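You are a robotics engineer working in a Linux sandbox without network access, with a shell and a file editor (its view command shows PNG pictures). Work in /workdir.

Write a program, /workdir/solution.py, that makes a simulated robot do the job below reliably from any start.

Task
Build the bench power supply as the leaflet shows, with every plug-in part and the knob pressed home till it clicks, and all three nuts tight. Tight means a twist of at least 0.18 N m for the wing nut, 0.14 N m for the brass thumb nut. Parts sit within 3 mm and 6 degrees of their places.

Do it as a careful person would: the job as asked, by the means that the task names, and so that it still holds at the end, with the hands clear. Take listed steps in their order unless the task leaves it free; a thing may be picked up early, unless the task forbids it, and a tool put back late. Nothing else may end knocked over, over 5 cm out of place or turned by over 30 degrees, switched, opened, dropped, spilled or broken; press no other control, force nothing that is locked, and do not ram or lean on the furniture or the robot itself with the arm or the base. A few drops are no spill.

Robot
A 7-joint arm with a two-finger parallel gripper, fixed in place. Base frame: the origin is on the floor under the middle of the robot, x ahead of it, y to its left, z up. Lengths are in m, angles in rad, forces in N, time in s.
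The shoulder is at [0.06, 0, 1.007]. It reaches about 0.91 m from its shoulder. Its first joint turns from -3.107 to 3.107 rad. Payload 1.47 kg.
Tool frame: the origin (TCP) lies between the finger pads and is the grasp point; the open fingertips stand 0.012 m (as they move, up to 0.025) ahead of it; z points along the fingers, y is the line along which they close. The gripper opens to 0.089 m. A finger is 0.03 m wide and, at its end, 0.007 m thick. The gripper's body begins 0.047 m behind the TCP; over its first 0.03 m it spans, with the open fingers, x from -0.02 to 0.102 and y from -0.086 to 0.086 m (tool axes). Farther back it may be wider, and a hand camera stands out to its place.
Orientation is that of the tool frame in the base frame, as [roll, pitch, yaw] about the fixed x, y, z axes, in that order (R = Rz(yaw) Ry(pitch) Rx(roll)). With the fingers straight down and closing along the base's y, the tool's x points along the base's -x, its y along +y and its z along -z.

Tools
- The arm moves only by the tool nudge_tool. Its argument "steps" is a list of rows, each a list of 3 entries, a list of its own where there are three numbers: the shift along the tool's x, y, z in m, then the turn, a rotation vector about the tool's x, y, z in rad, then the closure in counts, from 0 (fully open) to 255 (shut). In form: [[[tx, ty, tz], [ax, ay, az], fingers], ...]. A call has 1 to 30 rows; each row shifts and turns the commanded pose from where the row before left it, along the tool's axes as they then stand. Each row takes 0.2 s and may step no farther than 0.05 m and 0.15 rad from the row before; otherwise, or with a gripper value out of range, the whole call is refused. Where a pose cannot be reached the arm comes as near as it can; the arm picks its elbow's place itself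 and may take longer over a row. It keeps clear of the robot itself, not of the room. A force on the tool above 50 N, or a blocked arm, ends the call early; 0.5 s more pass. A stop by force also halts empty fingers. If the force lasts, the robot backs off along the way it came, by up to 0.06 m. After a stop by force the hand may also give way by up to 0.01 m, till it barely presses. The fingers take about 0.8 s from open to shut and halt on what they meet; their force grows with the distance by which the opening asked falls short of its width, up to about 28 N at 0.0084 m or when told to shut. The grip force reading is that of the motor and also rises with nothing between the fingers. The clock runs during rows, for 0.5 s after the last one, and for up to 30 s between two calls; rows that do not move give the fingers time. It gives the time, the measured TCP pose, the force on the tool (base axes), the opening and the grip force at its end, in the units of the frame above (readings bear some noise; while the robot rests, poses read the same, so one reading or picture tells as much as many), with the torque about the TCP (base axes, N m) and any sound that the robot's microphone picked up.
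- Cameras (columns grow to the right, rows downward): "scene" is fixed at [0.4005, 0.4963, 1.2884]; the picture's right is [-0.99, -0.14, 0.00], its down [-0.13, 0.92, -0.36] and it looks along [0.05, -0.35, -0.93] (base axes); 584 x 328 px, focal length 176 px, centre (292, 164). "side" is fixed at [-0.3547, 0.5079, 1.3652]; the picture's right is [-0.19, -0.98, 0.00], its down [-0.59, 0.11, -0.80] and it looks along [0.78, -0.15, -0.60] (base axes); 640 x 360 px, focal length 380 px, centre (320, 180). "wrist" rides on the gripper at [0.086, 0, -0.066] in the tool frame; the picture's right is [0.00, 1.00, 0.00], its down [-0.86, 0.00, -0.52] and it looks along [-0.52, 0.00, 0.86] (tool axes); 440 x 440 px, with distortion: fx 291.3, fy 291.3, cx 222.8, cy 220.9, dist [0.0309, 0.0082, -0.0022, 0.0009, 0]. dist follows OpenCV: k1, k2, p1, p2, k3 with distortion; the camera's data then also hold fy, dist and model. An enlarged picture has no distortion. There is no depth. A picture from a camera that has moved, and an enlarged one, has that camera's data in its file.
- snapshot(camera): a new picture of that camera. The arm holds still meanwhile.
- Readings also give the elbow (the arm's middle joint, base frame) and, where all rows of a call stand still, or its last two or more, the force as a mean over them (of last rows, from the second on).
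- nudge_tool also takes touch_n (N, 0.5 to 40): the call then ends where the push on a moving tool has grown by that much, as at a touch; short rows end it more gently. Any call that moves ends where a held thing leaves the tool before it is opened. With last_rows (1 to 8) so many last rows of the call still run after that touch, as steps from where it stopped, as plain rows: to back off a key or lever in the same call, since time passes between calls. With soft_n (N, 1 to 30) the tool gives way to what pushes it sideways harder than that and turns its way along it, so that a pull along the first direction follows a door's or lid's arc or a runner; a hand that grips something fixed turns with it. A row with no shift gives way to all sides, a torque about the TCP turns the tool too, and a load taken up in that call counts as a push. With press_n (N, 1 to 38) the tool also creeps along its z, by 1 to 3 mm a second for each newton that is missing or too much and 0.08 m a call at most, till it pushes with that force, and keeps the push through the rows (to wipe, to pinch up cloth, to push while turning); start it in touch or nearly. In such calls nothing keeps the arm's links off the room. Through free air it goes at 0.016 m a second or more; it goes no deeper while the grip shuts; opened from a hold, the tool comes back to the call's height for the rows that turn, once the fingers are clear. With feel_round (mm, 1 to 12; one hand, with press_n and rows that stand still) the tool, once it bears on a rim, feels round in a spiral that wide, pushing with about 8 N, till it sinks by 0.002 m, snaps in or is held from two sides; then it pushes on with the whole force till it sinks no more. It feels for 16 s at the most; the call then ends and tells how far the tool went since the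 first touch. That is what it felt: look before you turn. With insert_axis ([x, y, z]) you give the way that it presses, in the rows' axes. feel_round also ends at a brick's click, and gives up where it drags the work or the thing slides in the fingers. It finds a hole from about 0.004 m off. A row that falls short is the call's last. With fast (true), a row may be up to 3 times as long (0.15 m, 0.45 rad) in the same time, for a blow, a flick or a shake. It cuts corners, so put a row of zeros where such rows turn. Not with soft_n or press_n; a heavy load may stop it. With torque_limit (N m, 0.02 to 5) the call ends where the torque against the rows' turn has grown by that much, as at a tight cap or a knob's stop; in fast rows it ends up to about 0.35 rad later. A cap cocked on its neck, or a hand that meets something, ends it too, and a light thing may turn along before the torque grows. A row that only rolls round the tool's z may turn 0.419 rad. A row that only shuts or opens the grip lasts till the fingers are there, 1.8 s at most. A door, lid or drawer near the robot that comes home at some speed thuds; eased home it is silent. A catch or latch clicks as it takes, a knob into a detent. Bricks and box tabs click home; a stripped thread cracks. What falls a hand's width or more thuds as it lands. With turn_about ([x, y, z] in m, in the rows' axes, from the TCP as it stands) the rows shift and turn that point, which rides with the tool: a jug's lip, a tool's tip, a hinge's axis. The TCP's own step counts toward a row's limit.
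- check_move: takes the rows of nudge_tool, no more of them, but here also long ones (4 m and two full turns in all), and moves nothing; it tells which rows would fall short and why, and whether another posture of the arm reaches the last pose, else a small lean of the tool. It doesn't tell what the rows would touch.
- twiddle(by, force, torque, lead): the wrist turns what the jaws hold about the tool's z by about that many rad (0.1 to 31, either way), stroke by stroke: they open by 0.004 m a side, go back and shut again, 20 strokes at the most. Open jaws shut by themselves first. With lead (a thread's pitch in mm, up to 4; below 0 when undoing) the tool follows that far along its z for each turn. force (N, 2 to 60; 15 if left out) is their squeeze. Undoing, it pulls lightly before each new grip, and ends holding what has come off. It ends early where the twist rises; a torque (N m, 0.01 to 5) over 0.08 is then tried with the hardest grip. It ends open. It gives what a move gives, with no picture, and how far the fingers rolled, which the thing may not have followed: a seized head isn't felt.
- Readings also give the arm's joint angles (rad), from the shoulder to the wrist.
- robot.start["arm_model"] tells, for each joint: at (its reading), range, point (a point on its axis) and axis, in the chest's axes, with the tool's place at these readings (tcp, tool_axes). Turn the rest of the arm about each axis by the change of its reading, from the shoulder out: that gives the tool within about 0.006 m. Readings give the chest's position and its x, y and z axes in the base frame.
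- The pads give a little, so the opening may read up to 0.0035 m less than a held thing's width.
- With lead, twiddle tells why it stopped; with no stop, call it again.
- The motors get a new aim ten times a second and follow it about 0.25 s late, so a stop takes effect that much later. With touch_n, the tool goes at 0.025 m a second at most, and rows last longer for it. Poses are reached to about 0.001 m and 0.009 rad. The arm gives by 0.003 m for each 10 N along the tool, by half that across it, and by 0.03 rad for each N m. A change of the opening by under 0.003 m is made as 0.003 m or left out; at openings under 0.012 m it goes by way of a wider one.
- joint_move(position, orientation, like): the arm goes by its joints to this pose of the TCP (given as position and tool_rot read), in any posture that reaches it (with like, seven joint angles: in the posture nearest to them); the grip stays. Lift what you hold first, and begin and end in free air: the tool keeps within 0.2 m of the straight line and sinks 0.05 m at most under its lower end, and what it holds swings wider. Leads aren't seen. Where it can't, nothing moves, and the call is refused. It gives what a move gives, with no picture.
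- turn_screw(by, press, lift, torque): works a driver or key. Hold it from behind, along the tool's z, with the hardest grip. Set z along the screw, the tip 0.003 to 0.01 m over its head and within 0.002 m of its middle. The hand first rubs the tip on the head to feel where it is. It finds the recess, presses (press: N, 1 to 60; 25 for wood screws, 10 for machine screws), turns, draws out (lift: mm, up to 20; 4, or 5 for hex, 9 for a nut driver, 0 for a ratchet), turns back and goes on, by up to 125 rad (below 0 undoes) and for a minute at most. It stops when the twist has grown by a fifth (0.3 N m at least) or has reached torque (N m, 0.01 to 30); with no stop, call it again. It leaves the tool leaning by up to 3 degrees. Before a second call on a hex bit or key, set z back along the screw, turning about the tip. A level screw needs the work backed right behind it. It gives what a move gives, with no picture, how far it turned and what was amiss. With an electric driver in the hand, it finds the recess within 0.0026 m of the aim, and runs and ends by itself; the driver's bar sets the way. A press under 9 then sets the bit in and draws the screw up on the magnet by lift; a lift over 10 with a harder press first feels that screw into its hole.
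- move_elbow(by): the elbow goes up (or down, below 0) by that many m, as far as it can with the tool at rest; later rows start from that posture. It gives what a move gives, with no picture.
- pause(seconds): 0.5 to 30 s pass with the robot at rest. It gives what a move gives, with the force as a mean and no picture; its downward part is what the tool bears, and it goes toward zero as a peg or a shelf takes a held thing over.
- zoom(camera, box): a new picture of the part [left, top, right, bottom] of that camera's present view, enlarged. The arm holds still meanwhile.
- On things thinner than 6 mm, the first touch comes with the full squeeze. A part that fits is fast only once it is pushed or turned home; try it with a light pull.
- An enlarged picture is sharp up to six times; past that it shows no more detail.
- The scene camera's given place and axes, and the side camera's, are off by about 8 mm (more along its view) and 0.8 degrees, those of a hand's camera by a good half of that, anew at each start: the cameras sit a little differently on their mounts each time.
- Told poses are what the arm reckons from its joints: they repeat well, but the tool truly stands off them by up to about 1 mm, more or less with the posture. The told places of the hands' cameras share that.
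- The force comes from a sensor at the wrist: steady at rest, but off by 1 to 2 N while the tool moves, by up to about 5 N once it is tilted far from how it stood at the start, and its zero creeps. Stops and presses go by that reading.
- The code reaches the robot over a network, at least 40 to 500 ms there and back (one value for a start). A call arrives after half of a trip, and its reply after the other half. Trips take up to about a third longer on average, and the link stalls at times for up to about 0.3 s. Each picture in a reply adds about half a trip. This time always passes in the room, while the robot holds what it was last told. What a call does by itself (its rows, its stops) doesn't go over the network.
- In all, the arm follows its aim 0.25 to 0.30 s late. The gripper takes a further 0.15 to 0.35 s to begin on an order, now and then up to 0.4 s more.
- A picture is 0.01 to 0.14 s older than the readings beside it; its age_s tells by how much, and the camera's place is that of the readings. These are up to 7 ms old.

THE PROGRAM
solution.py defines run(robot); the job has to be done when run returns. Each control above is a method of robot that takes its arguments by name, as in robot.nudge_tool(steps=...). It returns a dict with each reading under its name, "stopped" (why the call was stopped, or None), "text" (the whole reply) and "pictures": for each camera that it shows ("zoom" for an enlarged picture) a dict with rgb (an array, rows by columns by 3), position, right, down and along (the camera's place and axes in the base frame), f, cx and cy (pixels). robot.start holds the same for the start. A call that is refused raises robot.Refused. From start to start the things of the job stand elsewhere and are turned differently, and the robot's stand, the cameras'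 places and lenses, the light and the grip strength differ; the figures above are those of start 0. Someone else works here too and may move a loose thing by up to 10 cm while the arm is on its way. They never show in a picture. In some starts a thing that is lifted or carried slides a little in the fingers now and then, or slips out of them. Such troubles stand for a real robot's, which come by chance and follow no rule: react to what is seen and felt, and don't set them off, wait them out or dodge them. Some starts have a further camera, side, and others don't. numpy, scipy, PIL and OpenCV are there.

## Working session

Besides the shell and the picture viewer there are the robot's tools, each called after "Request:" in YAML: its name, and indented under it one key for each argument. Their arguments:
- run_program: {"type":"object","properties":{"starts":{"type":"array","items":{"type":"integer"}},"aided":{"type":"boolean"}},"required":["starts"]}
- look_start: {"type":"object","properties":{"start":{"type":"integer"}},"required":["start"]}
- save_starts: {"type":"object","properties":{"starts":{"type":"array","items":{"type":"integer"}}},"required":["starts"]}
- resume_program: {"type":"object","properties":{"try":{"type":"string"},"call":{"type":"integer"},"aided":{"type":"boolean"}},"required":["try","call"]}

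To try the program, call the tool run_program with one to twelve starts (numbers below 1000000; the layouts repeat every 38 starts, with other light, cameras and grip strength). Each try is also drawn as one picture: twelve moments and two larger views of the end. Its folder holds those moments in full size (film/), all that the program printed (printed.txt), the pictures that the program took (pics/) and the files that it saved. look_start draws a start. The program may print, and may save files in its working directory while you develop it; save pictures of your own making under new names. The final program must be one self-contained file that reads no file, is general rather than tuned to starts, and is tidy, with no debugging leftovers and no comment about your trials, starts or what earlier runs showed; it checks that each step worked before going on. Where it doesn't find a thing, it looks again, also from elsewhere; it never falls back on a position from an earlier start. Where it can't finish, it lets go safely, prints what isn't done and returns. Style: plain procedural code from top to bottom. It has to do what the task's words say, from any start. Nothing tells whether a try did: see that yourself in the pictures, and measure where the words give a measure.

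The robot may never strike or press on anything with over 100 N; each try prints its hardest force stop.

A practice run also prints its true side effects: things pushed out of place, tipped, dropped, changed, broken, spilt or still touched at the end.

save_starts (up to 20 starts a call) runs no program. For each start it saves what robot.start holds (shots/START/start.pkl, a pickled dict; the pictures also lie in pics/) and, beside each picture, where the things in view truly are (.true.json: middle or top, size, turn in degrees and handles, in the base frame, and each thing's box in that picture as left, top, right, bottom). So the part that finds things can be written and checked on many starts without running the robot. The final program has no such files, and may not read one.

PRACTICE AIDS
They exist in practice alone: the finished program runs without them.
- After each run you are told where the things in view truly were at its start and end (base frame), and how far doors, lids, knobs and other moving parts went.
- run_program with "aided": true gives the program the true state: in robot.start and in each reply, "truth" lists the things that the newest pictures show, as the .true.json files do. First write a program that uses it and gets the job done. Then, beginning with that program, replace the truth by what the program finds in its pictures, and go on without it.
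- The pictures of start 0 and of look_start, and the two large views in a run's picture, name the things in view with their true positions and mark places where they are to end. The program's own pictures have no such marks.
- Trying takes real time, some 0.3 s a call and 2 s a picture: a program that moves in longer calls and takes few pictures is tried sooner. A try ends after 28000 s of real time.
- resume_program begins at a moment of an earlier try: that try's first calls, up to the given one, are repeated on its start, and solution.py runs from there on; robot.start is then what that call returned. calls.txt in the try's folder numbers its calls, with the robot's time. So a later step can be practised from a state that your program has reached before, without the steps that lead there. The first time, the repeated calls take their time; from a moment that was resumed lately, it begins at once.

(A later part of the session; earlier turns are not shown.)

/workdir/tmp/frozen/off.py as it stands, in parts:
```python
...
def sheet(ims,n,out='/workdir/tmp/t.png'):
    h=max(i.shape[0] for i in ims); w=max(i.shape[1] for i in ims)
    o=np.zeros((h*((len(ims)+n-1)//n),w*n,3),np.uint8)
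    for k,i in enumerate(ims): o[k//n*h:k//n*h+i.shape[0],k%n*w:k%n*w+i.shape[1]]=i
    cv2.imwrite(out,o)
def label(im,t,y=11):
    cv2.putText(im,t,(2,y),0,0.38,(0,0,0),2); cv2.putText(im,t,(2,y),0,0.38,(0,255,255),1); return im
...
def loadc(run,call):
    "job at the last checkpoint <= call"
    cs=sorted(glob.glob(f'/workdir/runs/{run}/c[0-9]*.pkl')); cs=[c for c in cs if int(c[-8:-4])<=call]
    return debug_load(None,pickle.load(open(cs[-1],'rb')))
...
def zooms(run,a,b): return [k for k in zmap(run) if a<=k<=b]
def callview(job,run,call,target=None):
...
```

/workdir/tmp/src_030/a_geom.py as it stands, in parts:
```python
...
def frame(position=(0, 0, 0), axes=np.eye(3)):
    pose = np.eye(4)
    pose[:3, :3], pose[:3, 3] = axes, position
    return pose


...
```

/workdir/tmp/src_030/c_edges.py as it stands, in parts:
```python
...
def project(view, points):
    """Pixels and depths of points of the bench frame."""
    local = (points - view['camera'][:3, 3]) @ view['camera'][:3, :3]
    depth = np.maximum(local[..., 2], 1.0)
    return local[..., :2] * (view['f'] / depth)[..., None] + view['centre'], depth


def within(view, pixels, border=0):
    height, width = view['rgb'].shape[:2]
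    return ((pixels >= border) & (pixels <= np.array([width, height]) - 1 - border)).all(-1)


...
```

View /workdir/tmp/t.png

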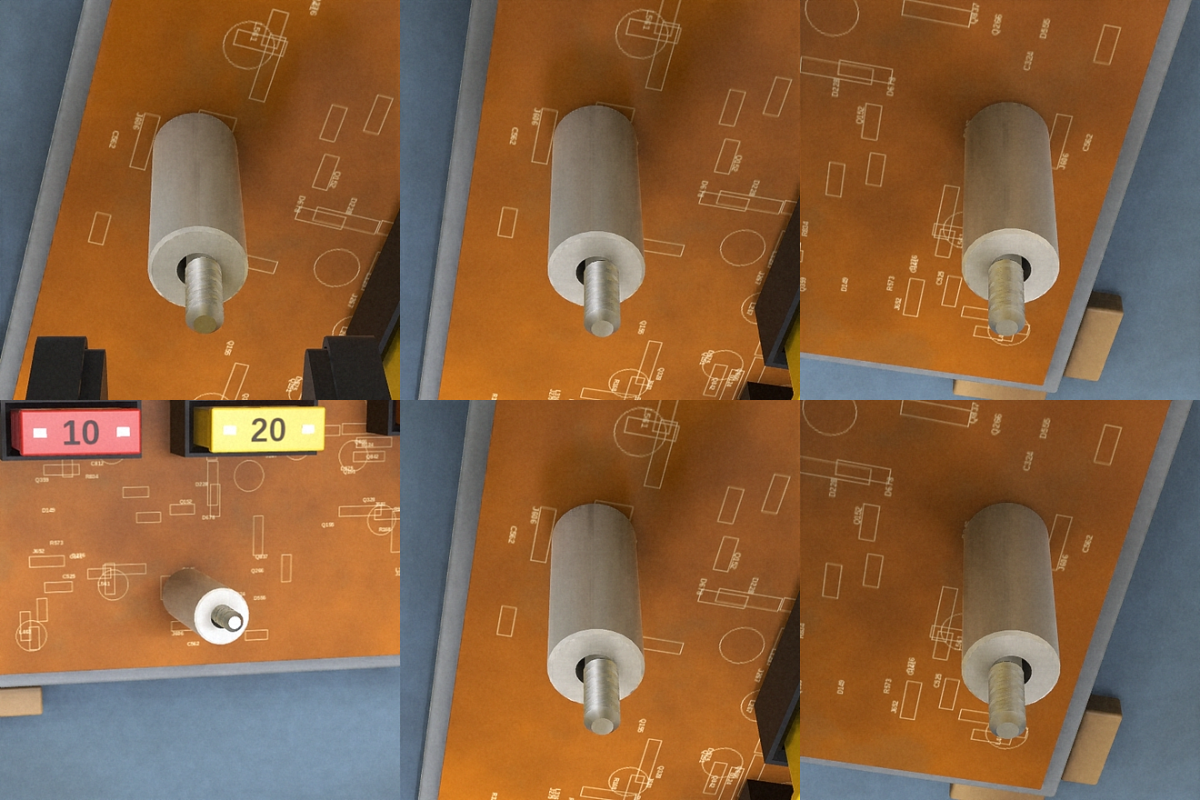

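```bash
cd /workdir/tmp; ./lg.sh 030_start30 895 1130 'creep|review' 170; echo; ./lg.sh 030_start25 945 1040 'creep|review' 170; echo; ./lg.sh 030_start23 975 1030 'creep|review' 170; sed -n 86,100p ../src/b_models.py
```

```text
 895 in 0 0.32 drop 0.0 [0.53 0.14]
 899 seat spacer c-0.67 e0.89 [75.45 100.54 29.36] up [-0. -0. 1.] [0.07 0.27 0.18] [-0.13 0.01 2.87]
 899 rise -0.12
 899 CHECKPOINT spacer clock 1449 cpu 165 real 2388 mem 294
 899 move meter panel mount 0.01 0 0 w 40 drop 0.0 [47. 47.] @ [0. 0. 22.98] to [0.39 100.01 47.]
 905 close meter panel c0.54 e0.61 LEAN [-0.49 -0.15 16.55] up [0.05 0.09 0.99] [-0.95 -0.12 3.79] [4.73 -3.19 -0.1]
 905 move meter panel mount 0.03 6h 0 w 40 drop 0.0 [47. 47.] @ [0. 0. 22.98] to [0.39 100.01 47.]
 910 grip 40 40.300000000000004 27.5 [-0.5, -0.7, 0.2] short 0.64 False
 911 ref meter panel c0.00 e0.48 [-0.34 0.1 16.29] up [0.05 0.09 0.99] [0.13 -0.18 0.14] [0.01 -0. 0.35]
 914 SETBACK meter panel the meter panel slipped out of the fingers 
 914 CHECKPOINT setback clock 1471 cpu 167 real 2424 mem 294
 926 search meter panel c0.42 e0.73 LEAN [-0.67 0.11 15.2] up [0.04 0.03 1.]
 926 search meter panel c0.42 e0.73 LEAN [-0.67 0.1 15.2] up [0.04 0.03 1.]
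 926 move meter panel mount 0.01 3 0 w 40 drop 0.0 [47. 47.] @ [-0. -0. 22.98] to [0.39 100.01 47.]
 930 close meter panel c0.43 e0.81 [-43.94 0.55 18.62] up [-0. 0. 1.] [-43.27 0.45 3.48] [-3.87 -3.06 179.79]
 930 move meter panel mount 0.08 0 0 w 40 drop 0.0 [47. 47.] @ [0. -0. 26.43] to [0.39 100.01 47.]
 935 close meter panel c0.48 e0.66 LEAN [-0.02 1.12 14.96] up [-0.07 0.02 1.] [43.91 0.56 -3.69] [-6.23 2.1 -179.47]
 935 move meter panel mount 0.01 4h 0 w 40 drop 0.0 [47. 47.] @ [-0. -0. 22.98] to [0.39 100.01 47.]
 940 close meter panel c0.38 e0.80 [-43.96 0.42 18.7] up [0. 0. 1.] [-43.94 -0.69 3.81] [6.24 -2.1 179.41]
 945 close meter panel c0.50 e0.74 LEAN [0.64 0.52 16.77] up [-0.01 0.01 1.] [44.6 0.1 -1.89] [-1.25 1.32 -179.91]
 945 SETBACK meter panel the views of the meter panel do not agree 
 945 CHECKPOINT setback clock 1506 cpu 175 real 2480 mem 294
 946 move meter panel mount 0.01 1 0 w 40 drop 0.0 [47. 47.] @ [0. 0. 24.13] to [0.39 100.01 47.]
 951 close meter panel c0.39 e0.82 [-43.92 0.36 18.67] up [0. 0. 1.] [-44.55 -0.16 6.46] [1.25 -1.32 179.92]
 951 move meter panel mount 0.08 0 0 w 40 drop 0.0 [47. 47.] @ [0. 0. 26.43] to [0.39 100.01 47.]
 956 close meter panel c0.50 e0.75 LEAN [0.62 0.79 16.66] up [-0.02 0.02 1.] [44.53 0.43 -1.99] [-1.62 1.66 -179.89]
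 956 move meter panel mount 0.01 1 0 w 40 drop 0.0 [47. 47.] @ [0. 0. 24.13] to [0.39 100.01 47.]
 961 close meter panel c0.44 e0.82 [-44.1 0.48 18.68] up [0. 0. 1.] [-44.72 -0.31 6.62] [1.62 -1.66 179.86]
 966 close meter panel c0.53 e0.82 LEAN [0.68 0.65 17.18] up [-0. 0. 1.] [44.78 0.17 -1.47] [-0.27 0.38 -179.97]
 966 SETBACK meter panel the views of the meter panel do not agree 
 966 CHECKPOINT setback clock 1526 cpu 179 real 2510 mem 294
 967 move meter panel mount 0.00 0 0 w 40 drop 0.0 [47. 47.] @ [-0. -0. 22.98] to [0.39 100.01 47.]
 972 close meter panel c0.45 e0.83 [-44.34 0.42 18.58] up [-0. 0. 1.] [-45.02 -0.22 6.01] [0.27 -0.38 180.]
 972 move meter panel mount 0.08 0 0 w 40 drop 0.0 [47. 47.] @ [0. 0. 26.43] to [0.39 100.01 47.]
 977 close meter panel c0.51 e0.56 LEAN [1.48 0.71 15.47] up [-0.01 0.05 1.] [45.82 0.29 -3.17] [-0.64 4.57 -179.94]
 977 SETBACK meter panel the meter panel is not where it was seen 
 977 CHECKPOINT setback clock 1538 cpu 181 real 2527 mem 294
 988 search meter panel NONE
 988 search meter panel NONE
1018 search meter panel NONE
1018 search meter panel NONE
1058 search meter panel NONE
1058 search meter panel NONE
1098 search meter panel NONE
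1098 search meter panel NONE
1098 SETBACK meter panel the meter panel is nowhere to be seen 
1098 CHECKPOINT setback clock 1642 cpu 191 real 2720 mem 294
1109 search meter panel c0.48 e0.73 [0.12 0.82 17.66] up [0. 0. 1.]
1109 search meter panel NONE
1109 move meter panel mount 0.11 0 0 w 40 drop 0.0 [47. 47.] @ [0. 0. 22.98] to [0.39 100.01 47.]
1113 close meter panel c0.56 e0.74 [0.66 0.56 16.74] up [0. 0. 1.] [0.53 -0.25 4.] [-0.01 0.05 -0.11]
1113 move meter panel mount 0.10 0 0 w 40 drop 0.0 [47. 47.] @ [-0. -0. 22.98] to [0.39 100.01 47.]
1118 grip 40 39.5 27.2 [-0.3, -0.4, 0.3] short -0.15 False
1119 SLID meter panel c0.00 e0.89 [-0.13 0.78 18.26] up [0. 0. 1.] [0.53 0.05 -5.54] [-0.05 -0.07 -0.21]
1125 held meter panel c0.00 e0.97 [0.68 99.42 80.24] up [-0. 0. 1.] [-0.01 -0.01 -0.01] [0. -0. -0.01]
1126 local [-0.11 -0.04 0.19] [-0. 0. -0.05] 573 644
1130 in 0 -0.31 drop 0.0 [0.13 0.55]

 950 close meter panel c0.35 e0.78 [-43.72 0.15 18.77] up [0. 0. 1.] [-43.49 0.35 5.99] [-0.19 1.42 -179.86]
 950 move meter panel mount 0.11 0 0 w 40 drop 0.0 [47. 47.] @ [0. 0. 26.43] to [-0.09 99.88 46.99]
 956 close meter panel c0.52 e0.67 LEAN [-0.19 0.8 15.59] up [-0.08 0.01 1.] [43.53 0.64 -3.07] [-6.91 1.14 -179.45]
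 956 move meter panel mount 0.09 4h 0 w 40 drop 0.0 [47. 47.] @ [-0. -0. 22.98] to [-0.09 99.88 46.99]
 962 close meter panel c0.40 e0.76 [-43.58 0.36 18.73] up [0. -0. 1.] [-43.39 -0.44 3.19] [6.91 -1.14 179.49]
 968 close meter panel c0.51 e0.70 LEAN [0.26 0.77 17.78] up [-0.03 -0.05 1.] [43.84 0.41 -0.88] [-3.08 -4.52 -179.88]
 968 SETBACK meter panel the views of the meter panel do not agree 
 968 CHECKPOINT setback clock 1385 cpu 157 real 2384 mem 335
 969 move meter panel mount 0.08 3 0 w 40 drop 0.0 [47. 47.] @ [0. -0. 24.13] to [-0.09 99.88 46.99]
 974 close meter panel c0.37 e0.78 LEAN [-43.86 0.44 18.87] up [0. -0. 1.] [-44.12 -0.33 6.19] [3.29 4.2 179.83]
 974 move meter panel mount 0.11 0 0 w 40 drop 0.0 [47. 47.] @ [0. -0. 26.43] to [-0.09 99.88 46.99]
 979 close meter panel c0.11 e0.65 [-43.67 0.4 18.9] up [0. -0. 1.] [0.19 -0.03 0.03] [-0. 0. 0.02]
 979 move meter panel mount 0.11 0 0 w 40 drop 0.0 [47. 47.] @ [0. -0. 26.43] to [-0.09 99.88 46.99]
 984 grip 40 39.9 27.8 [-0.1, -0.6, 1.2] short -0.46 False
 985 ref meter panel c0.00 e0.56 [-43.76 1.01 19.07] up [0. -0. 1.] [0.19 0.16 0.2] [-0. -0. 0.13]
 991 held meter panel c0.00 e0.76 [0. 99.77 80.39] up [0. 0. 1.] [-0.05 -0.11 -0.05] [0.04 0. 0.04]
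 992 local [-0.45 -0.01 0.12] [0. 0. -0.01] 611 739
 997 in 0 1.46 drop 0.0 [0.16 1.06]
1001 seat meter panel c-0.29 e0.32 [-0.04 99.98 56.83] up [-0. -0. 1.] [0.05 0.1 -0.51] [-0.02 0.05 -0.08]
1001 rise 1.19
1005 seat meter panel c-0.38 e0.30 [-0. 100.06 53.53] up [0. -0. 1.] [0.09 0.18 -0.61] [-0.03 -0.15 -0.38]
1005 rise -2.11
1007 seat meter panel c-0.33 e0.35 [0.03 99.95 53.25] up [-0. -0. 1.] [0.12 0.07 -0.89] [-0.02 0.07 -0.65]
1007 rise -2.39
1007 SETBACK meter panel the meter panel is not seen on its seat 
1007 CHECKPOINT setback clock 1440 cpu 163 real 2487 mem 335
1018 seat meter panel c-0.27 e0.43 [-0.47 100.05 55.61] up [-0. -0. 1.] [-0.38 0.18 0.67] [-0.12 0.05 -0.5]
1018 rise -0.03
1018 search meter panel c0.16 e0.61 LEAN [-44.68 100.36 50.65] up [0.34 0.01 0.94]
1018 search meter panel c0.17 e0.63 LEAN [-45.26 100.44 53.04] up [0.36 0.01 0.93]
1018 move meter panel mount 0.02 21h 0 w 40 drop 0.0 [47. 47.] @ [0. 0. 22.98] to [-0.09 99.88 46.99]
1022 close meter panel c0.20 e0.89 LEAN [-41.87 100.58 55.02] up [0.39 -0. 0.92] [3.39 0.13 2.04] [0.64 1.61 -0.31]
1022 move meter panel mount 0.01 22h 0 w 40 drop 0.0 [47. 47.] @ [-0. 0. 22.98] to [-0.09 99.88 46.99]
1027 grip 40 39.9 27.9 [0.3, -0.8, 0.9] short 0.48 False
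1028 ref meter panel c0.00 e0.81 [-41.7 100.81 55.22] up [0.39 -0. 0.92] [0.09 0.28 0.1] [-0.03 -0.01 0.24]
1034 held meter panel c0.00 e0.92 [-0.12 99.93 79.54] up [-0. 0. 1.] [-0.09 -0.2 -0.1] [0.14 -0.01 -0.1]
1035 local [-0.14 -0.1 -0.02] [0. 0. -0.05] 576 697
1039 in 0 -0.25 drop 0.0 [1.05 0.65]

 979 close meter panel c0.51 e0.60 LEAN [1.81 0.45 15.68] up [0.07 -0.04 1.] [46.6 -0.54 -2.98] [6.26 -3.35 -179.38]
 979 move meter panel mount 0.14 4l 0 w 40 drop 0.0 [47. 47.] @ [0. 0. 22.98] to [-1.01 100.08 47.]
 984 close meter panel c0.50 e0.80 [-44.94 0.8 18.76] up [0. 0. 1.] [-46.75 0.34 2.33] [-6.27 3.35 179.43]
 990 close meter panel c0.55 e0.58 LEAN [2.04 0.25 15.82] up [0.07 -0.04 1.] [46.97 -0.55 -2.84] [6.28 -3.9 -179.46]
 990 SETBACK meter panel the meter panel is not where it was seen 
 990 CHECKPOINT setback clock 1467 cpu 193 real 2650 mem 294
 992 REFUSED [-1.04 -0.96 -0.01 2.58 0.51 1.55 -1.] [-0.08, -0.728, -0.033, 3.011, -0.035, 0.86, -1.655]
1004 search meter panel c0.46 e0.61 LEAN [-0.86 0.73 17.86] up [0.06 -0.18 0.98]
1004 search meter panel c0.45 e0.59 LEAN [-0.92 0.74 18.24] up [0.07 -0.18 0.98]
1004 move meter panel mount 0.12 10h 0 w 40 drop 0.0 [47. 47.] @ [-0. 0. 24.13] to [-1.01 100.08 47.]
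1008 close meter panel c0.54 e0.64 LEAN [-2.18 0.05 16.37] up [0.06 0.06 1.] [-1.3 -0.67 -1.44] [14.09 -0.05 0.57]
1008 move meter panel mount 0.14 24l 27l w 40 drop 0.0 [47. 47.] @ [10.84 0. 23.4] to [-1.01 100.08 47.]
1014 close meter panel c0.60 e0.89 LEAN [-1.45 0.56 18.53] up [-0. -0.01 1.] [0.73 0.51 2.27] [-4.05 3.41 -0.17]
1014 move meter panel mount 0.14 0 0 w 40 drop 0.0 [47. 47.] @ [0. 0. 22.98] to [-1.01 100.08 47.]
1019 grip 40 39.699999999999996 28.0 [0.0, -0.2, -0.4] short -0.23 False
1020 SLID meter panel c0.00 e0.87 [-0.91 0.94 18.42] up [-0. -0.01 1.] [0.86 0.35 -5.79] [0.04 -0.02 -0.33]
1026 held meter panel c0.00 e0.96 [-1.32 99.88 79.73] up [0. -0. 1.] [-0.14 -0.24 -0.15] [0.03 -0.03 0.08]
1027 local [-0.09 -0.1 -0.17] [-0. -0. 0.02] 592 667
                   [('x', 14, 0, 35, 0), ('z', 35, 17.5, 17.5, 5)], reversible=True),
    'meter panel': kind([box(180, 40, (0, 6), 'black'), box(52, 28, (6, 13), 'white', 0.5, at=(-22, 0)),
                         box(44, 20, (13, 13.05), 'red', at=(-22, 0)),
                         rod(11.6, (6, 8), 'steel', at=(34, 0), sides=12),
                         rod(6, (8, 17.3), 'steel', 0.7, at=(34, 0), sides=16),
                         hole(6.3, 6, (-75, 0)), hole(6.3, 6, (75, 0))],
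                        'red', 1, [('y', 40, 0, 6, 20)], mark=(-22, 0, 13)),
    'knob': kind([rod(22.1, (0, 10.5), 'red'), rod(22.1, (10.5, 14.5), 'red'),
                  rod(22.1, (14.5, 17), 'red', top=19), hole(6.5, 0)],
                 'red', 0, [('x', 22.1, 0, 15, 0), ('z', 17, 8.5, 8.5, 8)]),
    'thumb nut': kind([rod(13.1, (0, 2.9), 'brass'), rod(18.3, (2.9, 3.4), 'brass', top=19.4),
                       rod(19.4, (3.4, 12.5), 'brass'), rod(19.4, (12.5, 13), 'brass', top=18.3),
                       hole(6.8, 0), hole(5.6, 13)],
                      'brass', 0, [('x', 19.8, 3, 12, 0), ('z', 13, 6.5, 6.5, 5)], tilts=[(0, 0.78, 0.62)]),
}
```

```bash
cd /workdir; sed -n 1,84p src/b_models.py; sed -n 101,307p src/b_models.py
```

```text
# ---------------------------------------------------------------- the kit and the bench
# A part's frame has its origin in the middle of the face it sits on, and its axes as mounted.

def pins(x, y, places):
    return [box(x, y, (-6, 0), 'steel', at=place) for place in places]


def hole(diameter, z, at=(0, 0), colour='hole'):
    return rod(diameter, (z - 0.05, z + 0.05), colour, at=at, sides=16)


def relay(colour):
    return [box(21, 28, (0, 5), 'black', 0.8), box(21, 28, (5, 34), colour, 1.0),
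            box(12.4, 4, (34, 34.8), 'black', at=(0, 9)),
            *pins(5, 1.6, [(-5, 7), (5, 7)]), *pins(1.6, 5.6, [(0, -7)])]


def fuse(colour):
    return [box(29, 9, (0, 19), colour, 0.7), box(29, 10.2, (19, 22), colour, 0.5),
            *pins(8, 1.6, [(-8.5, 0), (8.5, 0)])]


def wing(side):
    ring = [(5, 2.3), (8.9, 2.3), (16, 10.3), (16, 16.7), (10, 16.7), (5, 8.2)]
    return prism([(side * x, -1.5, z) for x, z in ring], [(side * x, 1.5, z) for x, z in ring],
                 'steel')


def kind(solids, colour, symmetry, grips, **more):
    """symmetry: like turns about z (0 if round). grips: closing axis, width, z from and to,
    half breadth of the face that the pads meet, and its x and y if it is off the middle.
    dig: how far the fingertips may bear on what a thin part lies on."""
    return dict(dict(solids=solids, colour=colour, symmetry=symmetry, grips=grips, holders=[],
                     spins=symmetry == 0, reversible=False, tilts=[], squeeze=OPEN, slack=4.0, dig=0.0), **more)


RELAY_GRIPS = [('y', 28, 0, 34, 10.5), ('x', 21, 0, 34, 14), ('z', 40.4, 14.2, 14.2, 2)]
FUSE_GRIPS = [('y', 10.2, 0, 22, 14.5), ('x', 29, 0, 22, 4.5), ('z', 28, 8, 8, 1, 7, 0), ('z', 28, 8, 8, 1, -7, 0)]
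KINDS = {
    'rubber pad': kind([rod(54, (0, 2.6), 'rubber', 0.4, sides=32), hole(7, 2.6), hole(7, 0)],
                       'rubber', 0, [('x', 54, 0, 2.6, 0)], reversible=True, squeeze=4.0, dig=2.5),
    'transformer': kind([rod(50.2, (0, 4), 'copper', top=58.2, sides=32),
                         rod(58.2, (4, 24), 'copper', sides=32),
                         rod(58.2, (24, 28), 'copper', top=50.2, sides=32),
                         rod(28, (-0.05, 28.05), 'core')],
                        'copper', 0, [('x', 58.2, 4, 24, 0), ('z', 28, 14, 14, 25)],
                        reversible=True),
    'clamp disc': kind([rod(48, (0, 2), 'black', sides=32), rod(47.4, (2, 6), 'steel', 0.3, sides=32),
                        hole(7, 6), hole(7, 0)], 'steel', 0, [('x', 48, 0, 6, 0)]),
    'wing nut': kind([rod(13.6, (0, 8.5), 'steel', 0.5), hole(6.5, 0), hole(6.5, 8.5),
                      wing(-1), wing(1)],
                     'steel', 2, [('y', 3, 13, 16.7, 13), ('z', 16.7, 8.3, 8.3, 2),
                                  ('x', 31.6, 10.3, 16.7, 0, 0, -1.5), ('y', 13.6, 0, 8.5, 0)], spins=True),
    'capacitor': kind([rod(22.8, (0, 1.1), 'blue', top=25), rod(25, (1.1, 2), 'blue'),
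                       rod(25.04, (2, 6.1), 'steel'), rod(25, (6.1, 30.8), 'blue'),
                       rod(25.04, (30.8, 35), 'yellow'), rod(25, (35, 41), 'blue'),
                       rod(25, (41, 42), 'blue', top=23), rod(19.7, (42, 42.3), 'steel')],
                      'blue', 0, [('x', 25, 2, 41, 0), ('z', 42.3, 21, 21, 9)]),
    'rectifier': kind([box(28, 28, (0, 11), 'black', 0.8), box(28, 28, (11, 14), 'steel'),
                       *[box(1.6, 28, (14, 30), 'steel', at=(x, 0))
                         for x in np.linspace(-13.2, 13.2, 6)],
                       *pins(6, 1.6, [(-8, -8), (8, -8), (-8, 8), (8, 8)])],
                      'steel', 2, [('x', 28, 0, 30, 14), ('y', 28, 0, 30, 14), ('z', 36, 12, 12, 7)]),
    'terminal block': kind([box(13, 31, (0, 23), 'green', 0.7),
                            *pins(2, 2, [(0, -10), (0, 0), (0, 10)]),
                            *[rod(5.6, (23, 23.3), 'steel', at=(0, y), sides=12) for y in (-10, 0, 10)]],
                           'green', 2, [('x', 13, 0, 23, 15.5), ('y', 31, 0, 23, 6.5), ('z', 29.3, 8.6, 8.6, 1)],
                           holders=[(345, 30)]),
    'regulator card': kind([box(12, 60, (0, 10), 'black', 0.3),
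                            box(1.6, 58, (10, 52.2), 'card', at=(-4, 0)),
                            box(9.2, 26, (18.3, 50.8), 'black', 0.3, at=(1.4, 13.9)),
                            *[box(7.3, 9, (39.3, 49.1), 'blue', 0.7, at=(0.45, y)) for y in (-8.1, -20.1)],
                            box(7.3, 9, (20.3, 30), 'yellow', 0.7, at=(0.45, -15)),
                            *pins(1.6, 17, [(0, 14)]), *pins(1.6, 27, [(0, -13)])],
                           'card', 1, [('x', 10.8, 22, 50.8, 8, 0.6, 7), ('y', 60, 0, 10, 5),
                                       ('y', 51.5, 39.3, 49.1, 3.6, 0.5, 1.15), ('y', 58, 10, 52.2, 0.8, -4, 0)],
                           holders=[(345, 130)]),
    'orange relay': kind(relay('orange'), 'orange', 1, RELAY_GRIPS, slack=6.8),
    'white relay': kind(relay('white'), 'white', 1, RELAY_GRIPS, slack=6.8),
    'purple relay': kind(relay('purple'), 'purple', 1, RELAY_GRIPS, slack=6.8),
    'red fuse': kind(fuse('red'), 'red', 2, FUSE_GRIPS, slack=6.8, holders=[(-200, 90), (-200, 145)]),
    'yellow fuse': kind(fuse('yellow'), 'yellow', 2, FUSE_GRIPS, slack=6.8, holders=[(-200, 90), (-200, 145)]),

# The leaflet's steps in their order: the part, its seat, how it is fixed, and how far above its
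# seat it meets its stud or socket.
LEAFLET = [
    ('rubber pad', (-97, 209, 12), 'slide', 45), ('transformer', (-97, 209, 14.6), 'slide', 42.4),
    ('clamp disc', (-97, 209, 42.6), 'slide', 14.4), ('wing nut', (-97, 209, 48.6), 'screw', 8.4),
    ('capacitor', (20, 216, 12), 'plug', 12.2), ('capacitor', (64, 216, 12), 'plug', 12.2),
    ('rectifier', (-30, 216, 20), 'plug', 8),
    ('terminal block', (116, 132, 20), 'plug', 8), ('regulator card', (114, 206, 20), 'plug', 8),
    ('orange relay', (-12, 158, 20), 'plug', 8), ('white relay', (26, 158, 20), 'plug', 8),
    ('purple relay', (64, 158, 20), 'plug', 8),
    ('yellow fuse', (-62, 144, 20), 'plug', 8), ('red fuse', (-108, 144, 20), 'plug', 8),
    ('spacer', (-75, 100, 12), 'slide', 47), ('spacer', (75, 100, 12), 'slide', 47),
    ('meter panel', (0, 100, 47), 'slide', 12),
    ('thumb nut', (-75, 100, 53), 'screw', 6), ('thumb nut', (75, 100, 53), 'screw', 6),
    ('knob', (34, 100, 55), 'plug', 9.3),
]

BOARD_MIDDLE = np.array([0.0, 162.3, 12.0])
SOCKETS = [
    *[box(26.8, 33.8, (12, 28), 'black', at=(x, 158)) for x in (-12, 26, 64)],
    *[box(34.8, 14.8, (12, 28), 'black', at=(x, 144)) for x in (-108, -62)],
    box(33.8, 33.8, (12, 28), 'ivory', at=(-30, 216)),
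    box(17.9, 65.9, (12, 28), 'ivory', at=(114, 206)),
    box(18.8, 36.8, (12, 28), 'card', at=(116, 132)),
    *[rod(31.2, (12, 24.2), 'mirror', at=(x, 216)) for x in (20, 64)],
    *[hole(28.7, 24.2, (x, 216), 'mirror') for x in (20, 64)],
    *[rod(4.9, (12, 59), 'mirror', 1.0, at=(x, 100), sides=12) for x in (-75, 75)],
    rod(5.9, (12, 57), 'mirror', 1.0, at=(-97, 209), sides=12),
]
BOARD = [box(268, 170, (0, 10), 'steel', at=BOARD_MIDDLE[:2]),
         box(262, 164, (10, 12), 'board', at=BOARD_MIDDLE[:2])]
HOLDERS = [
    *[box(27, 34, (0, 8), 'black', at=(x, 215)) for x in (200, 260, 320)],
    *[box(35, 15, (0, 8), 'black', at=(-200, y)) for y in (90, 145)],
    box(19, 37, (0, 8), 'black', at=(345, 30)), box(34, 34, (0, 8), 'black', at=(-265, 210)),
    box(18, 66, (0, 8), 'black', at=(345, 130)),
]
RESTS = [
    *[box(20, 8, (0, 6), 'wood', at=(x, y)) for x in (-124, 124) for y in (73, 251.5)],
    *[box(8, 20, (0, 6), 'wood', at=(x, y)) for x in (-139, 139) for y in (86, 238.5)],
    *[rod(5.5, (0, 10), 'wood', at=(x, 69), sides=8) for x in (187, 241)],
    *[rod(30, (0, 10), 'wood', at=(-340, y)) for y in (30, 210)],
    *[rod(5.5, (10, 18), 'wood', at=(-340, y), sides=8) for y in (30, 210)],
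    *[box(12.4, 36, (0, 10), 'wood', at=(x, 0)) for x in (-50, 50)],
]
DESK_TOP = -11.0
GROUND = [box(1310, 600, (-30, DESK_TOP - 0.1), 'wood', at=(211, 218)),
          box(872, 590, (-20, DESK_TOP), 'mat', at=(-2, 217)),
          box(792, 305, (DESK_TOP, -0.1), 'wood', at=(0, 108.5)),
          box(786, 299, (-1, 0), 'plate', at=(0, 108.5))]
FURNITURE = [
    prism([(-214, 277, -11), (214, 277, -11), (214, 430, -11), (-214, 430, -11)],
          [(-214, 423, 255), (214, 423, 255), (214, 430, 255), (-214, 430, 255)], 'any'),
    box(296, 230, (-11, 80), 'any', at=(378, 392)),
    box(210, 210, (-11, 82), 'any', at=(-333, 404)), box(100, 20, (60, 82), 'any', at=(-368, 299)),
    box(190, 215, (-11, 28), 'any', at=(600, 100)), box(300, 300, (-11, 36), 'any', at=(572, -237)),
    box(240, 260, (-11, 150), 'any', at=(600, -240)), box(1400, 40, (-11, 900), 'any', at=(100, 530)),
]


def make_shape(solids, spacing, samples=450):
    """Solids with samples of their edges and of their coloured faces."""
    corners = np.vstack([np.vstack([s['low'], s['high']]) for s in solids])
    middle = (corners.min(0) + corners.max(0)) / 2
    area = np.linalg.norm(face_samples(solids, 5)[1], axis=1).sum()
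    points, areas, colours = face_samples(solids, np.sqrt(area / samples))
    shown = np.isin(colours, MATERIALS) & ~inside(solids, points + 4.2 * unit(areas))
    edges = edge_samples(solids, spacing)
    hull = np.vstack([edges[::len(edges) // 90 + 1, :3], corners[::len(corners) // 70 + 1]])
    return dict(solids=solids, edges=edges, corners=corners, middle=middle,
                radius=np.linalg.norm(corners - middle, axis=1).max(),
                hull=hull, body=hull[hull[:, 2] > -0.1],
                faces=(points[shown].astype('f4'), areas[shown].astype('f4'),
                       np.array([MATERIALS.index(c) for c in colours[shown]])))


def make_parts():
    """One record for each part of the leaflet; its pose is None until it has been found."""
    shapes = {name: {**info, **make_shape(info['solids'], 2.5 if name == 'meter panel' else 1.2)}
              for name, info in KINDS.items()}
    return [dict(name=name, shape=shapes[name], seat=frame(seat), fixing=fixing, entry=entry,
                 pose=None, last=np.zeros(3), failed=[], shifts=0, misses=0, searches=0, sought=False,
                 placed=False, done=False)
            for name, seat, fixing, entry in LEAFLET]


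def middle_of(part):
    return apply(part['pose'], part['shape']['middle'])


def lose(part, place):
    """Notes that the part is no longer known to be anywhere, and where it was last."""
    part.update(pose=None, last=place, placed=False, sought=False)


def solids_of(parts):
    return [s for p in parts if p['pose'] is not None for s in moved(p['shape']['solids'], p['pose'])]


def others(job, part=None):
    return [p for p in job['parts'] if p is not part and p is not job['held']]


def fixtures(job):
    return HOLDERS + RESTS + moved(BOARD + SOCKETS, job['board'])


# ---------------------------------------------------------------- the hand

LENS = frame((86.45, 0, -66.25), np.array([[0, 1, 0], [-0.8563, 0, -0.5165], [-0.5165, 0, 0.8563]]).T)


def tip_depth(gap):
    """How far the fingertips stand ahead of the TCP."""
    return 25.0 - 0.0108 * (gap / 2 - 9.8) ** 2


def finger_solids(gap):
    tip, solids = tip_depth(gap), []
    for side in (-1, 1):
        solids += [box(32, 8, (tip - 40, tip + 0.5), 'any', at=(0, side * (gap / 2 + 3.5))),
                   box(19, 8, (tip - 45, tip - 7), 'any', at=(0, side * (gap / 2 + 10.5))),
                   box(30, 45, (-80, tip - 39), 'any', at=(0, side * (gap / 2 + 24)))]
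    return solids


def lattice(xs, ys, zs):
    return np.stack(np.meshgrid(xs, ys, zs), -1).reshape(-1, 3).astype(float)


def finger_points(width, gap):
    """Points round the fingers as they close from this gap on a thing of this width."""
    tip = max(tip_depth(width), tip_depth(gap))
    pad = np.linspace(width / 2 + 0.7, gap / 2 + 7, 5)
    back = gap / 2 + np.array([10.5, 13.5])
    one = np.vstack([
        lattice(np.linspace(-13.5, 13.5, 10), pad, [tip]),
        lattice([-15.5, 15.5], pad, tip - np.array([2, 5, 8, 12, 16, 21, 27, 33, 39])),
        lattice([-7, -2, 2, 7], back, [tip - 8]),
        lattice([-8.5, 8.5], back, tip - np.array([11, 17, 24, 32])),
        *[lattice([-14, 0, 14], [gap / 2 + y], [tip - z])
          for y, z in ((10, 39), (17, 41), (23, 47), (30, 51), (37, 53), (44, 55))]])
    return np.vstack([one, one * [1, -1, 1]])


BODY_POINTS = np.vstack([
    lattice(np.linspace(-23, 23, 5), np.linspace(-48, 48, 9), [-47]),
    *[lattice([-x, x], np.linspace(-48, 48, 9), [z]) for x, z in ((27, -62), (30, -80), (36, -115))],
    lattice([-54, -42], [-18, -6, 6, 18], [-79, -100, -121]),
    *[lattice([x], [-12, 0, 12], [z])
      for x, z in ((74, -76), (84, -67), (94, -61), (101, -72), (108, -83), (60, -92), (48, -102))],
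    *[lattice([50 * np.cos(a)], [50 * np.sin(a)], [-150, -190]) for a in np.arange(12) * np.pi / 6]])
SIGHT_POINTS = LENS[:3, 3] + np.linspace(0.1, 0.85, 16)[:, None] * ((0, 0, 14) - LENS[:3, 3])


# ---------------------------------------------------------------- room to move

MAP_CORNER = np.array([-620.0, -300.0])
MAP_SIZE = (860, 1340)
MARGINS = (0.7, 1.5, 3.0, 5.0)


def draw_heights(heights, solids):
    for s in solids:
        corners = np.vstack([s['low'], s['high']])[:, :2] - MAP_CORNER
        x0, y0 = np.maximum(np.floor(corners.min(0)).astype(int), 0)
        x1, y1 = np.minimum(np.ceil(corners.max(0)).astype(int) + 1, MAP_SIZE[::-1])
        if x1 <= x0 or y1 <= y0:
            continue
        x, y = np.meshgrid(np.arange(x0, x1) + MAP_CORNER[0], np.arange(y0, y1) + MAP_CORNER[1])
        top, bottom = np.full(x.shape, 1e4), np.full(x.shape, -1e4)
        for (nx, ny, nz), offset in zip(s['normals'], s['offsets']):
            level = (offset + 0.3 * np.hypot(nx, ny) - nx * x - ny * y) / (nz if abs(nz) > 1e-6 else 1e-6)
            top, bottom = (np.minimum(top, level), bottom) if nz >= -1e-6 else (top, np.maximum(bottom, level))
        patch = heights[y0:y1, x0:x1]
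        patch[:] = np.where(top >= bottom, np.maximum(patch, top), patch)
    return heights


def widen(heights, margin):
    reach = int(np.ceil(margin))
    x, y = np.meshgrid(*[np.arange(-reach, reach + 1)] * 2)
    return cv2.dilate(heights, (np.hypot(x, y) <= margin + 0.35).astype('u1'))


def height_maps(job, part=None):
    """The height of all things but this part and the held one, widened by each of the margins."""
    heights = draw_heights(job['ground'].copy(), fixtures(job) + solids_of(others(job, part)) + job['felt'])
    return {margin: widen(heights, margin) for margin in (*MARGINS, 9.0)}


def cell(x, y):
    left, front = (MAP_CORNER - 0.5).tolist()
    return (np.clip(y - front, 0, MAP_SIZE[0] - 1).astype('i4') * MAP_SIZE[1]
            + np.clip(x - left, 0, MAP_SIZE[1] - 1).astype('i4'))


def height_at(heights, points):
    return heights.take(cell(points[..., 0], points[..., 1]))


def headroom(heights, poses, points):
    """How far the points could sink, at each of the poses, before they touch."""
    x, y, z = (np.asarray(poses, 'f4')[..., i, :] @ np.vstack([points.T, np.ones(len(points))]).astype('f4')
               for i in range(3))
    return (z - heights.take(cell(x, y))).min(-1)
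```

```bash
cd /workdir/runs; grep -h "survey meter panel" 029_start*/log.txt | cut -c1-110 | head -12; echo; grep "survey meter panel" 030_start*/log.txt | cut -c1-130; echo; for r in 029_start* 030_start*; do echo $r $(grep -c "close meter panel" $r/log.txt) $(grep "close meter panel" $r/log.txt | head -1 | cut -c1-100); done
```

```text
  46   survey meter panel c0.42 e0.79  [ 0.81 -0.35 18.53] up [-0.  0.  1.]
  47   survey meter panel c0.58 e0.80  [ 0.15 -0.25 18.77] up [-0.  0.  1.]
  48   survey meter panel NONE
  48   survey meter panel NONE
  46   survey meter panel c0.47 e0.86  [-1.   -0.42 17.62] up [-0.  0.  1.]
  48   survey meter panel c0.27 e0.87  [-0.51 -0.07 18.52] up [-0.  0.  1.]
  46   survey meter panel c0.41 e0.79  [ 0.32 -0.18 18.96] up [-0.  0.  1.]
  46   survey meter panel NONE
  46   survey meter panel NONE
  50   survey meter panel c0.48 e0.81 LEAN [-0.17  0.13 19.72] up [0.   0.03 1.  ]
  46   survey meter panel c0.55 e0.78  [ 0.57  0.35 17.74] up [-0.  0.  1.]
  49   survey meter panel c0.50 e0.62 LEAN [ 0.39  0.84 19.74] up [-0.01  0.03  1.  ]

030_start21/log.txt:  46   survey meter panel c0.46 e0.77 LEAN [-1.61 -1.65 13.2 ] up [ 0.01 -0.01  1.  ]
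030_start22/log.txt:  55   survey meter panel c0.68 e0.79 LEAN [ 0.49 -0.1  18.17] up [-0.    0.02  1.  ]
030_start23/log.txt:  46   survey meter panel c0.46 e0.59 LEAN [-1.62  0.31 18.59] up [-0.11  0.03  0.99]
030_start24/log.txt:  51   survey meter panel c0.46 e0.73  [-0.35 -0.52 17.09] up [0. 0. 1.]
030_start25/log.txt:  46   survey meter panel c0.43 e0.85 LEAN [-0.23 -0.19 18.17] up [-0.    0.02  1.  ]
030_start26/log.txt:  46   survey meter panel c0.52 e0.80 LEAN [ 0.16 -0.26 18.34] up [0.   0.02 1.  ]
030_start27/log.txt:  46   survey meter panel c0.48 e0.73  [-0.17 -0.61 17.05] up [0. 0. 1.]
030_start28/log.txt:  48   survey meter panel NONE
030_start28/log.txt:  48   survey meter panel c0.36 e0.74  [ 1.92 -1.44 12.76] up [ 0. -0.  1.]
030_start29/log.txt:  46   survey meter panel NONE
030_start29/log.txt:  46   survey meter panel c-0.37 e0.38  [549.63  78.7   48.  ] up [ 0. -1.  0.]
030_start30/log.txt:  46   survey meter panel c0.43 e0.74 LEAN [ 0.47 -0.03 18.36] up [-0.    0.01  1.  ]

029_start0 1 1091 close meter panel c0.55 e0.85 [ 0.95 0.29 18.76] up [-0. 0. 1.] [0.14 0.63 0.11] [ 0.
029_start1 1 903 close meter panel c0.63 e0.88 [ 0.3 0.62 18.71] up [-0. 0. 1.] [0.15 0.87 0.05] [ 0.
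029_start10 2 903 close meter panel c0.63 e0.94 [-0.03 0.17 18.63] up [-0. -0. 1.] [ 0.77 -0.19 -0.02] [-0.
029_start12 1 1127 close meter panel c0.56 e0.90 [-0.5 0.25 18.68] up [0. 0. 1.] [0.49 0.67 0.01] [-0.01 -0.0
029_start15 1 893 close meter panel c0.37 e0.91 [-0.39 -0.11 18.68] up [-0. 0. 1.] [ 0.12 -0.04 0.02] [-0.
029_start19 2 874 close meter panel c0.55 e0.83 [ 0.14 0.47 18.67] up [-0. -0. 1.] [-0.18 0.65 0.01] [-0.0
029_start3 1 1035 close meter panel c0.62 e0.92 [-0.62 0.47 18.7 ] up [-0. 0. 1.] [-0.18 0.48 0.05] [ 0.
029_start4 1 1249 close meter panel c0.61 e0.88 [ 1.05 0.25 18.66] up [-0. -0. 1.] [ 1.22 0.12 -0.65] [-1.6
029_start6 1 1344 close meter panel c0.67 e0.93 [ 0.62 0.95 18.64] up [0. 0. 1.] [ 0.06 0.6 -0.03] [-0.01 -
029_start7 1 891 close meter panel c0.62 e0.89 [ 1.5 1.07 18.87] up [ 0. -0. 1.] [ 1.11 0.23 -0.72] [-1.8
029_start8 1 992 close meter panel c0.51 e0.89 [ 0.36 0.13 18.83] up [-0. 0. 1.] [0.31 0.18 0.18] [ 0.
029_start9 1 1642 close meter panel c0.45 e0.90 [-0.49 0.19 18.86] up [ 0. -0. 1.] [0.02 0.34 0.19] [-0.01 -
030_start20 0
030_start21 3 908 close meter panel c0.43 e0.78 [-42.84 -0.1 18.61] up [ 0. -0. 1.] [-41.23 1.56 5.55]
030_start22 1 877 close meter panel c0.64 e0.65 LEAN [-0.76 0.45 16.54] up [-0.09 -0.01 1. ] [-1.25 0.56 3
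030_start23 6 973 close meter panel c0.41 e0.77 [-44.79 1. 18.83] up [0. 0. 1.] [-43.17 0.68 0.28] [
030_start24 1 1083 close meter panel c0.48 e0.90 LEAN [-0.22 0.86 18.98] up [0.01 0. 1. ] [0.13 1.38 6.31] [
030_start25 7 950 close meter panel c0.35 e0.78 [-43.72 0.15 18.77] up [0. 0. 1.] [-43.49 0.35 5.99] [
030_start26 1 875 close meter panel c0.59 e0.85 LEAN [ 0.01 0.28 19.28] up [0.01 0. 1. ] [-0.15 0.54 6.32
030_start27 1 873 close meter panel c0.61 e0.91 LEAN [ 0.2 -0.27 18.97] up [ 0. -0. 1.] [0.38 0.35 6.28] [-0.
030_start28 3 1055 close meter panel c0.34 e0.84 [-43.12 -0.01 18.58] up [-0. 0. 1.] [-43.85 0.87 5.89]
030_start29 3 944 close meter panel c0.40 e0.79 [-43.36 0.24 18.59] up [-0. 0. 1.] [-45.21 1.37 4.13]
030_start30 12 905 close meter panel c0.54 e0.61 LEAN [-0.49 -0.15 16.55] up [0.05 0.09 0.99] [-0.95 -0.12 3.79
030_start31 0
```

```bash
cd /workdir/tmp; diff src_029/b_models.py ../src/b_models.py; cat > q7.py <<'E'
from off import *
ims=[]
for run,a,b in (('030_start30',978,1020),('030_start28',15,48),('030_start29',15,46),('029_start10',15,48),('029_start3',15,48),('029_start4',15,48),('029_start6',15,48),('030_start25',15,48)):
    job=loadc(run,max(b,60)); part=job['parts'][16]; P=frame((0,0,10)); n=0
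    for c in zooms(run,a,b):
        v=callview(job,run,c,np.array([0,0,20.]))
        px=project(v,np.array([-22,0,23.]))[0]
        if within(v,px,20) and n<3 and v['f']>500:
            n+=1
            k=200/(2*45*v['f']/v['range']); M=np.array([[k,0,100-k*px[0]],[0,k,100-k*px[1]]])
            ims.append(label(cv2.warpAffine(np.ascontiguousarray(v['rgb'][...,::-1]),M,(200,200),flags=cv2.INTER_CUBIC),'%s %d'%(run,c)))
            x,y=px.astype(int); print(run,c,np.median(v['rgb'][y-6:y+7,x-6:x+7].reshape(-1,3),0))
sheet(ims,7)
E
python q7.py; grep -l "survey meter panel NONE" ../runs/029*/log.txt
```

```text
40c40
< FUSE_GRIPS = [('y', 10.2, 0, 22, 14.5), ('x', 29, 0, 22, 4.5), ('z', 28, 8, 8, 1)]
---
> FUSE_GRIPS = [('y', 10.2, 0, 22, 14.5), ('x', 29, 0, 22, 4.5), ('z', 28, 8, 8, 1, 7, 0), ('z', 28, 8, 8, 1, -7, 0)]
54,55c54,55
<                      'steel', 2, [('y', 3, 13, 16.7, 13), ('x', 31.6, 10.3, 16.7, 0, 0, -1.5),
<                                   ('z', 16.7, 8.3, 8.3, 2), ('y', 13.6, 0, 8.5, 0)], spins=True),
---
>                      'steel', 2, [('y', 3, 13, 16.7, 13), ('z', 16.7, 8.3, 8.3, 2),
>                                   ('x', 31.6, 10.3, 16.7, 0, 0, -1.5), ('y', 13.6, 0, 8.5, 0)], spins=True),
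145c145
<     *[box(24, 46, (0, 10), 'wood', at=(x, 0)) for x in (-50, 50)],
---
>     *[box(12.4, 36, (0, 10), 'wood', at=(x, 0)) for x in (-50, 50)],
155c155,156
<     box(296, 230, (-11, 80), 'any', at=(378, 392)), box(210, 220, (-11, 82), 'any', at=(-333, 400)),
---
>     box(296, 230, (-11, 80), 'any', at=(378, 392)),
>     box(210, 210, (-11, 82), 'any', at=(-333, 404)), box(100, 20, (60, 82), 'any', at=(-368, 299)),
030_start30 982 [145.  80.  77.]
030_start30 987 [208. 154. 150.]
030_start30 1000 [199. 104.  96.]
030_start28 16 [149.  65.  62.]
030_start28 30 [171.  75.  70.]
030_start28 35 [170.  98. 100.]
030_start29 28 [172.  67.  58.]
030_start29 33 [191. 108. 101.]
029_start10 16 [157.  64.  57.]
029_start10 30 [193.  97.  90.]
029_start10 35 [200. 112. 110.]
029_start3 28 [192.  85.  74.]
029_start3 33 [205. 120. 115.]
029_start3 48 [204.  81.  66.]
029_start4 32 [177.  77.  69.]
029_start4 37 [131.  54.  50.]
029_start6 28 [144.  56.  49.]
029_start6 33 [202. 126. 126.]
030_start25 28 [169.  72.  66.]
030_start25 33 [160.  79.  79.]
../runs/029_start10/log.txt
../runs/029_start3/log.txt
```

View /workdir/tmp/t.png

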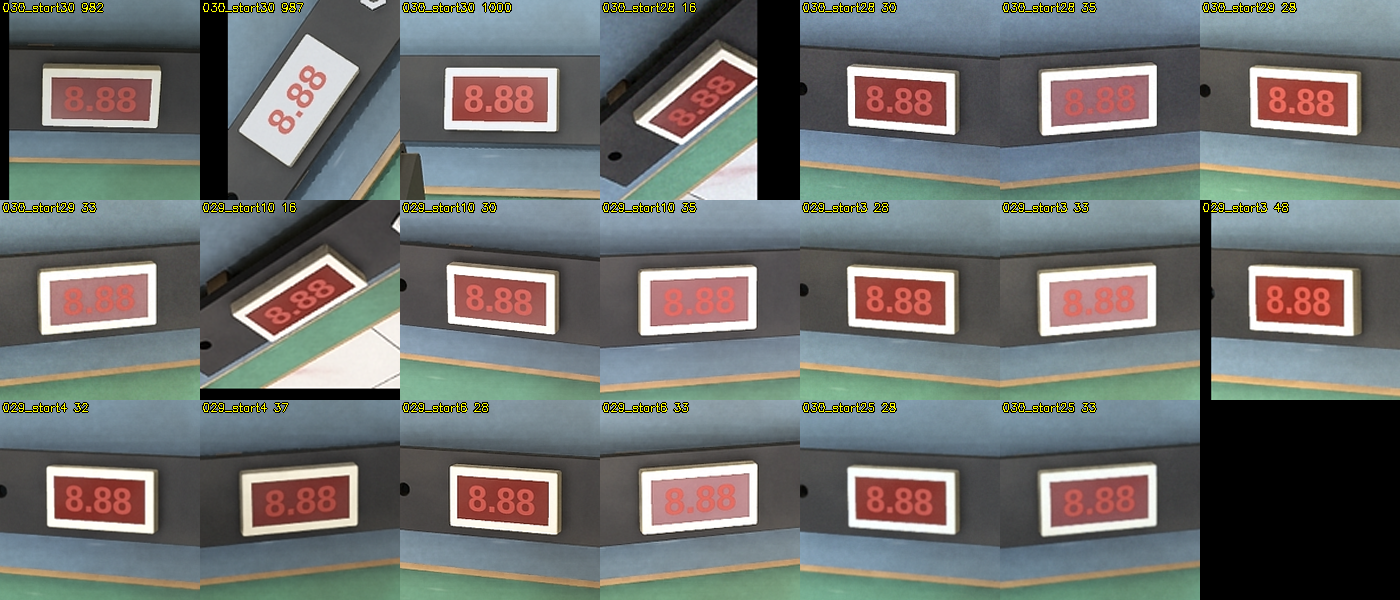

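```bash
cd /workdir/tmp; cat ed.py; cat ../src/a_geom.py | sed -n 1,60p; grep -n "'hull'\|'body'" ../src/*.py | cut -c1-170; cat reg.py
```

```text
def sub(f,a,b,n=1):
    s=open('/workdir/src/'+f).read(); assert s.count(a)>=1,(f,a)
    assert n!=1 or s.count(a)==1,(f,a,s.count(a)); open('/workdir/src/'+f,'w').write(s.replace(a,b))
def between(f,a,b,new):
    s=open('/workdir/src/'+f).read(); i=s.index(a); j=s.index(b,i+1) if b else len(s)
    open('/workdir/src/'+f,'w').write(s[:i]+new+s[j:])
from contextlib import suppress

import cv2
import numpy as np
from scipy.spatial.transform import Rotation

UP = np.array([0.0, 0.0, 1.0])
OPEN = 89.0


# ---------------------------------------------------------------- poses

def unit(v):
    v = np.asarray(v, float)
    return v / np.maximum(np.linalg.norm(v, axis=-1, keepdims=True), 1e-12)


def turn(axis, degrees):
    return Rotation.from_rotvec(unit(axis) * np.radians(degrees)).as_matrix()


def frame(position=(0, 0, 0), axes=np.eye(3)):
    pose = np.eye(4)
    pose[:3, :3], pose[:3, 3] = axes, position
    return pose


def inverse(pose):
    return frame(-pose[:3, :3].T @ pose[:3, 3], pose[:3, :3].T)


def apply(pose, points):
    return np.asarray(points, float) @ pose[:3, :3].T + pose[:3, 3]


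def shifted(pose, offset):
    return frame(offset) @ pose


def raised(pose, height):
    return shifted(pose, UP * height)


def twist(step):
    """The pose made by a shift (mm) and a rotation vector (rad)."""
    return frame(step[:3], Rotation.from_rotvec(step[3:]).as_matrix())


def rotation_vector(axes):
    return Rotation.from_matrix(axes[:3, :3]).as_rotvec()


def degrees_between(a, b):
    return np.degrees(np.arccos(np.clip(unit(a) @ unit(b), -1, 1)))


def swing(a, b):
    """The shortest rotation that takes direction a to direction b."""
    return turn(np.cross(a, b), degrees_between(a, b))

../src/d_find.py:194:    gap = np.maximum(-headroom(floor[0], poses, shape['body']), headroom(floor[1], poses, shape['hull']))
../src/d_find.py:208:        poses[:, 2, 3] -= headroom(floor[0], poses, shape['body'])
../src/d_find.py:225:    return shape['body' if in_holder(pose) else 'hull']
../src/f_look.py:212:    points = apply(found['pose'], part['shape']['body'])
../src/g_plan.py:160:            if headroom(maps[3.0], pose, shape['body']) > -0.5]
../src/g_plan.py:204:    points = apply(part['pose'], part['shape']['hull'])
../src/h_hand.py:57:    if not inside(solids_of([part]), apply(before, part['shape']['hull']), 1.5).all():
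from off import *
# reg.py RUN... : redo every 'close' look and the survey, and list what differs from the log
def cmp(tag,part,found,mid,up):
    if found is None: return print(tag,'NONE')
    m=apply(found['pose'],part['shape']['middle']); u=found['pose'][2,:3]
    d=np.linalg.norm(m-mid); z=abs(u[2]-up[2]) if not part['shape']['reversible'] else abs(abs(u[2])-abs(up[2]))
    if d>float(os.environ.get('TOL',1.5)) or z>0.25 or os.environ.get('ALL'): print(tag,part['name'],'d%.1f'%d,'up %.2f->%.2f'%(up[2],u[2]),'c%.2f e%.2f'%(found['colour'],found['edges']),'' if found['flat'] else 'LEAN', 'yaw %.0f'%np.degrees(np.arctan2(found['pose'][1,2],found['pose'][0,2])),flush=True)
mode,names=sys.argv[1],sys.argv[2]
for run in sys.argv[3:]:
    L=open(f'/workdir/runs/{run}/log.txt').read().split('\n')
    for l in L:
        m=re.match(r' *(\d+) +%s (.*?) c(\S+) e(\S+) (LEAN)? ?\[(.*?)\] up \[(.*?)\]'%mode,l)
        if not m or not re.search(names,m[2]): continue
        c=int(m[1]); mid=np.array(m[6].split(),float); up=np.array(m[7].split(),float)
        job=loadc(run,c if mode=='survey' else c-1)
        cand=[p for p in job['parts'] if p['name']==m[2] and not p['done']]
        if not cand: continue
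        part=min(cand,key=lambda p: 0 if p['pose'] is None else np.linalg.norm(middle_of(p)-mid)); part['pose']=None
        if mode=='survey':
            if 'sv' not in globals() or sv[0]!=run: sv=(run,[callview(job,run,k) for k in zooms(run,0,c)[-24:]])
            views=seeing(sv[1],mid)
        else: views=[callview(job,run,k,mid) for k in zooms(run,c-3,c)]
        cmp('%s %d (c%s e%s)'%(run[4:],c,m[3],m[4]),part,find_part(job,part,views,mid[:2]-35,mid[:2]+35),mid,up)
```

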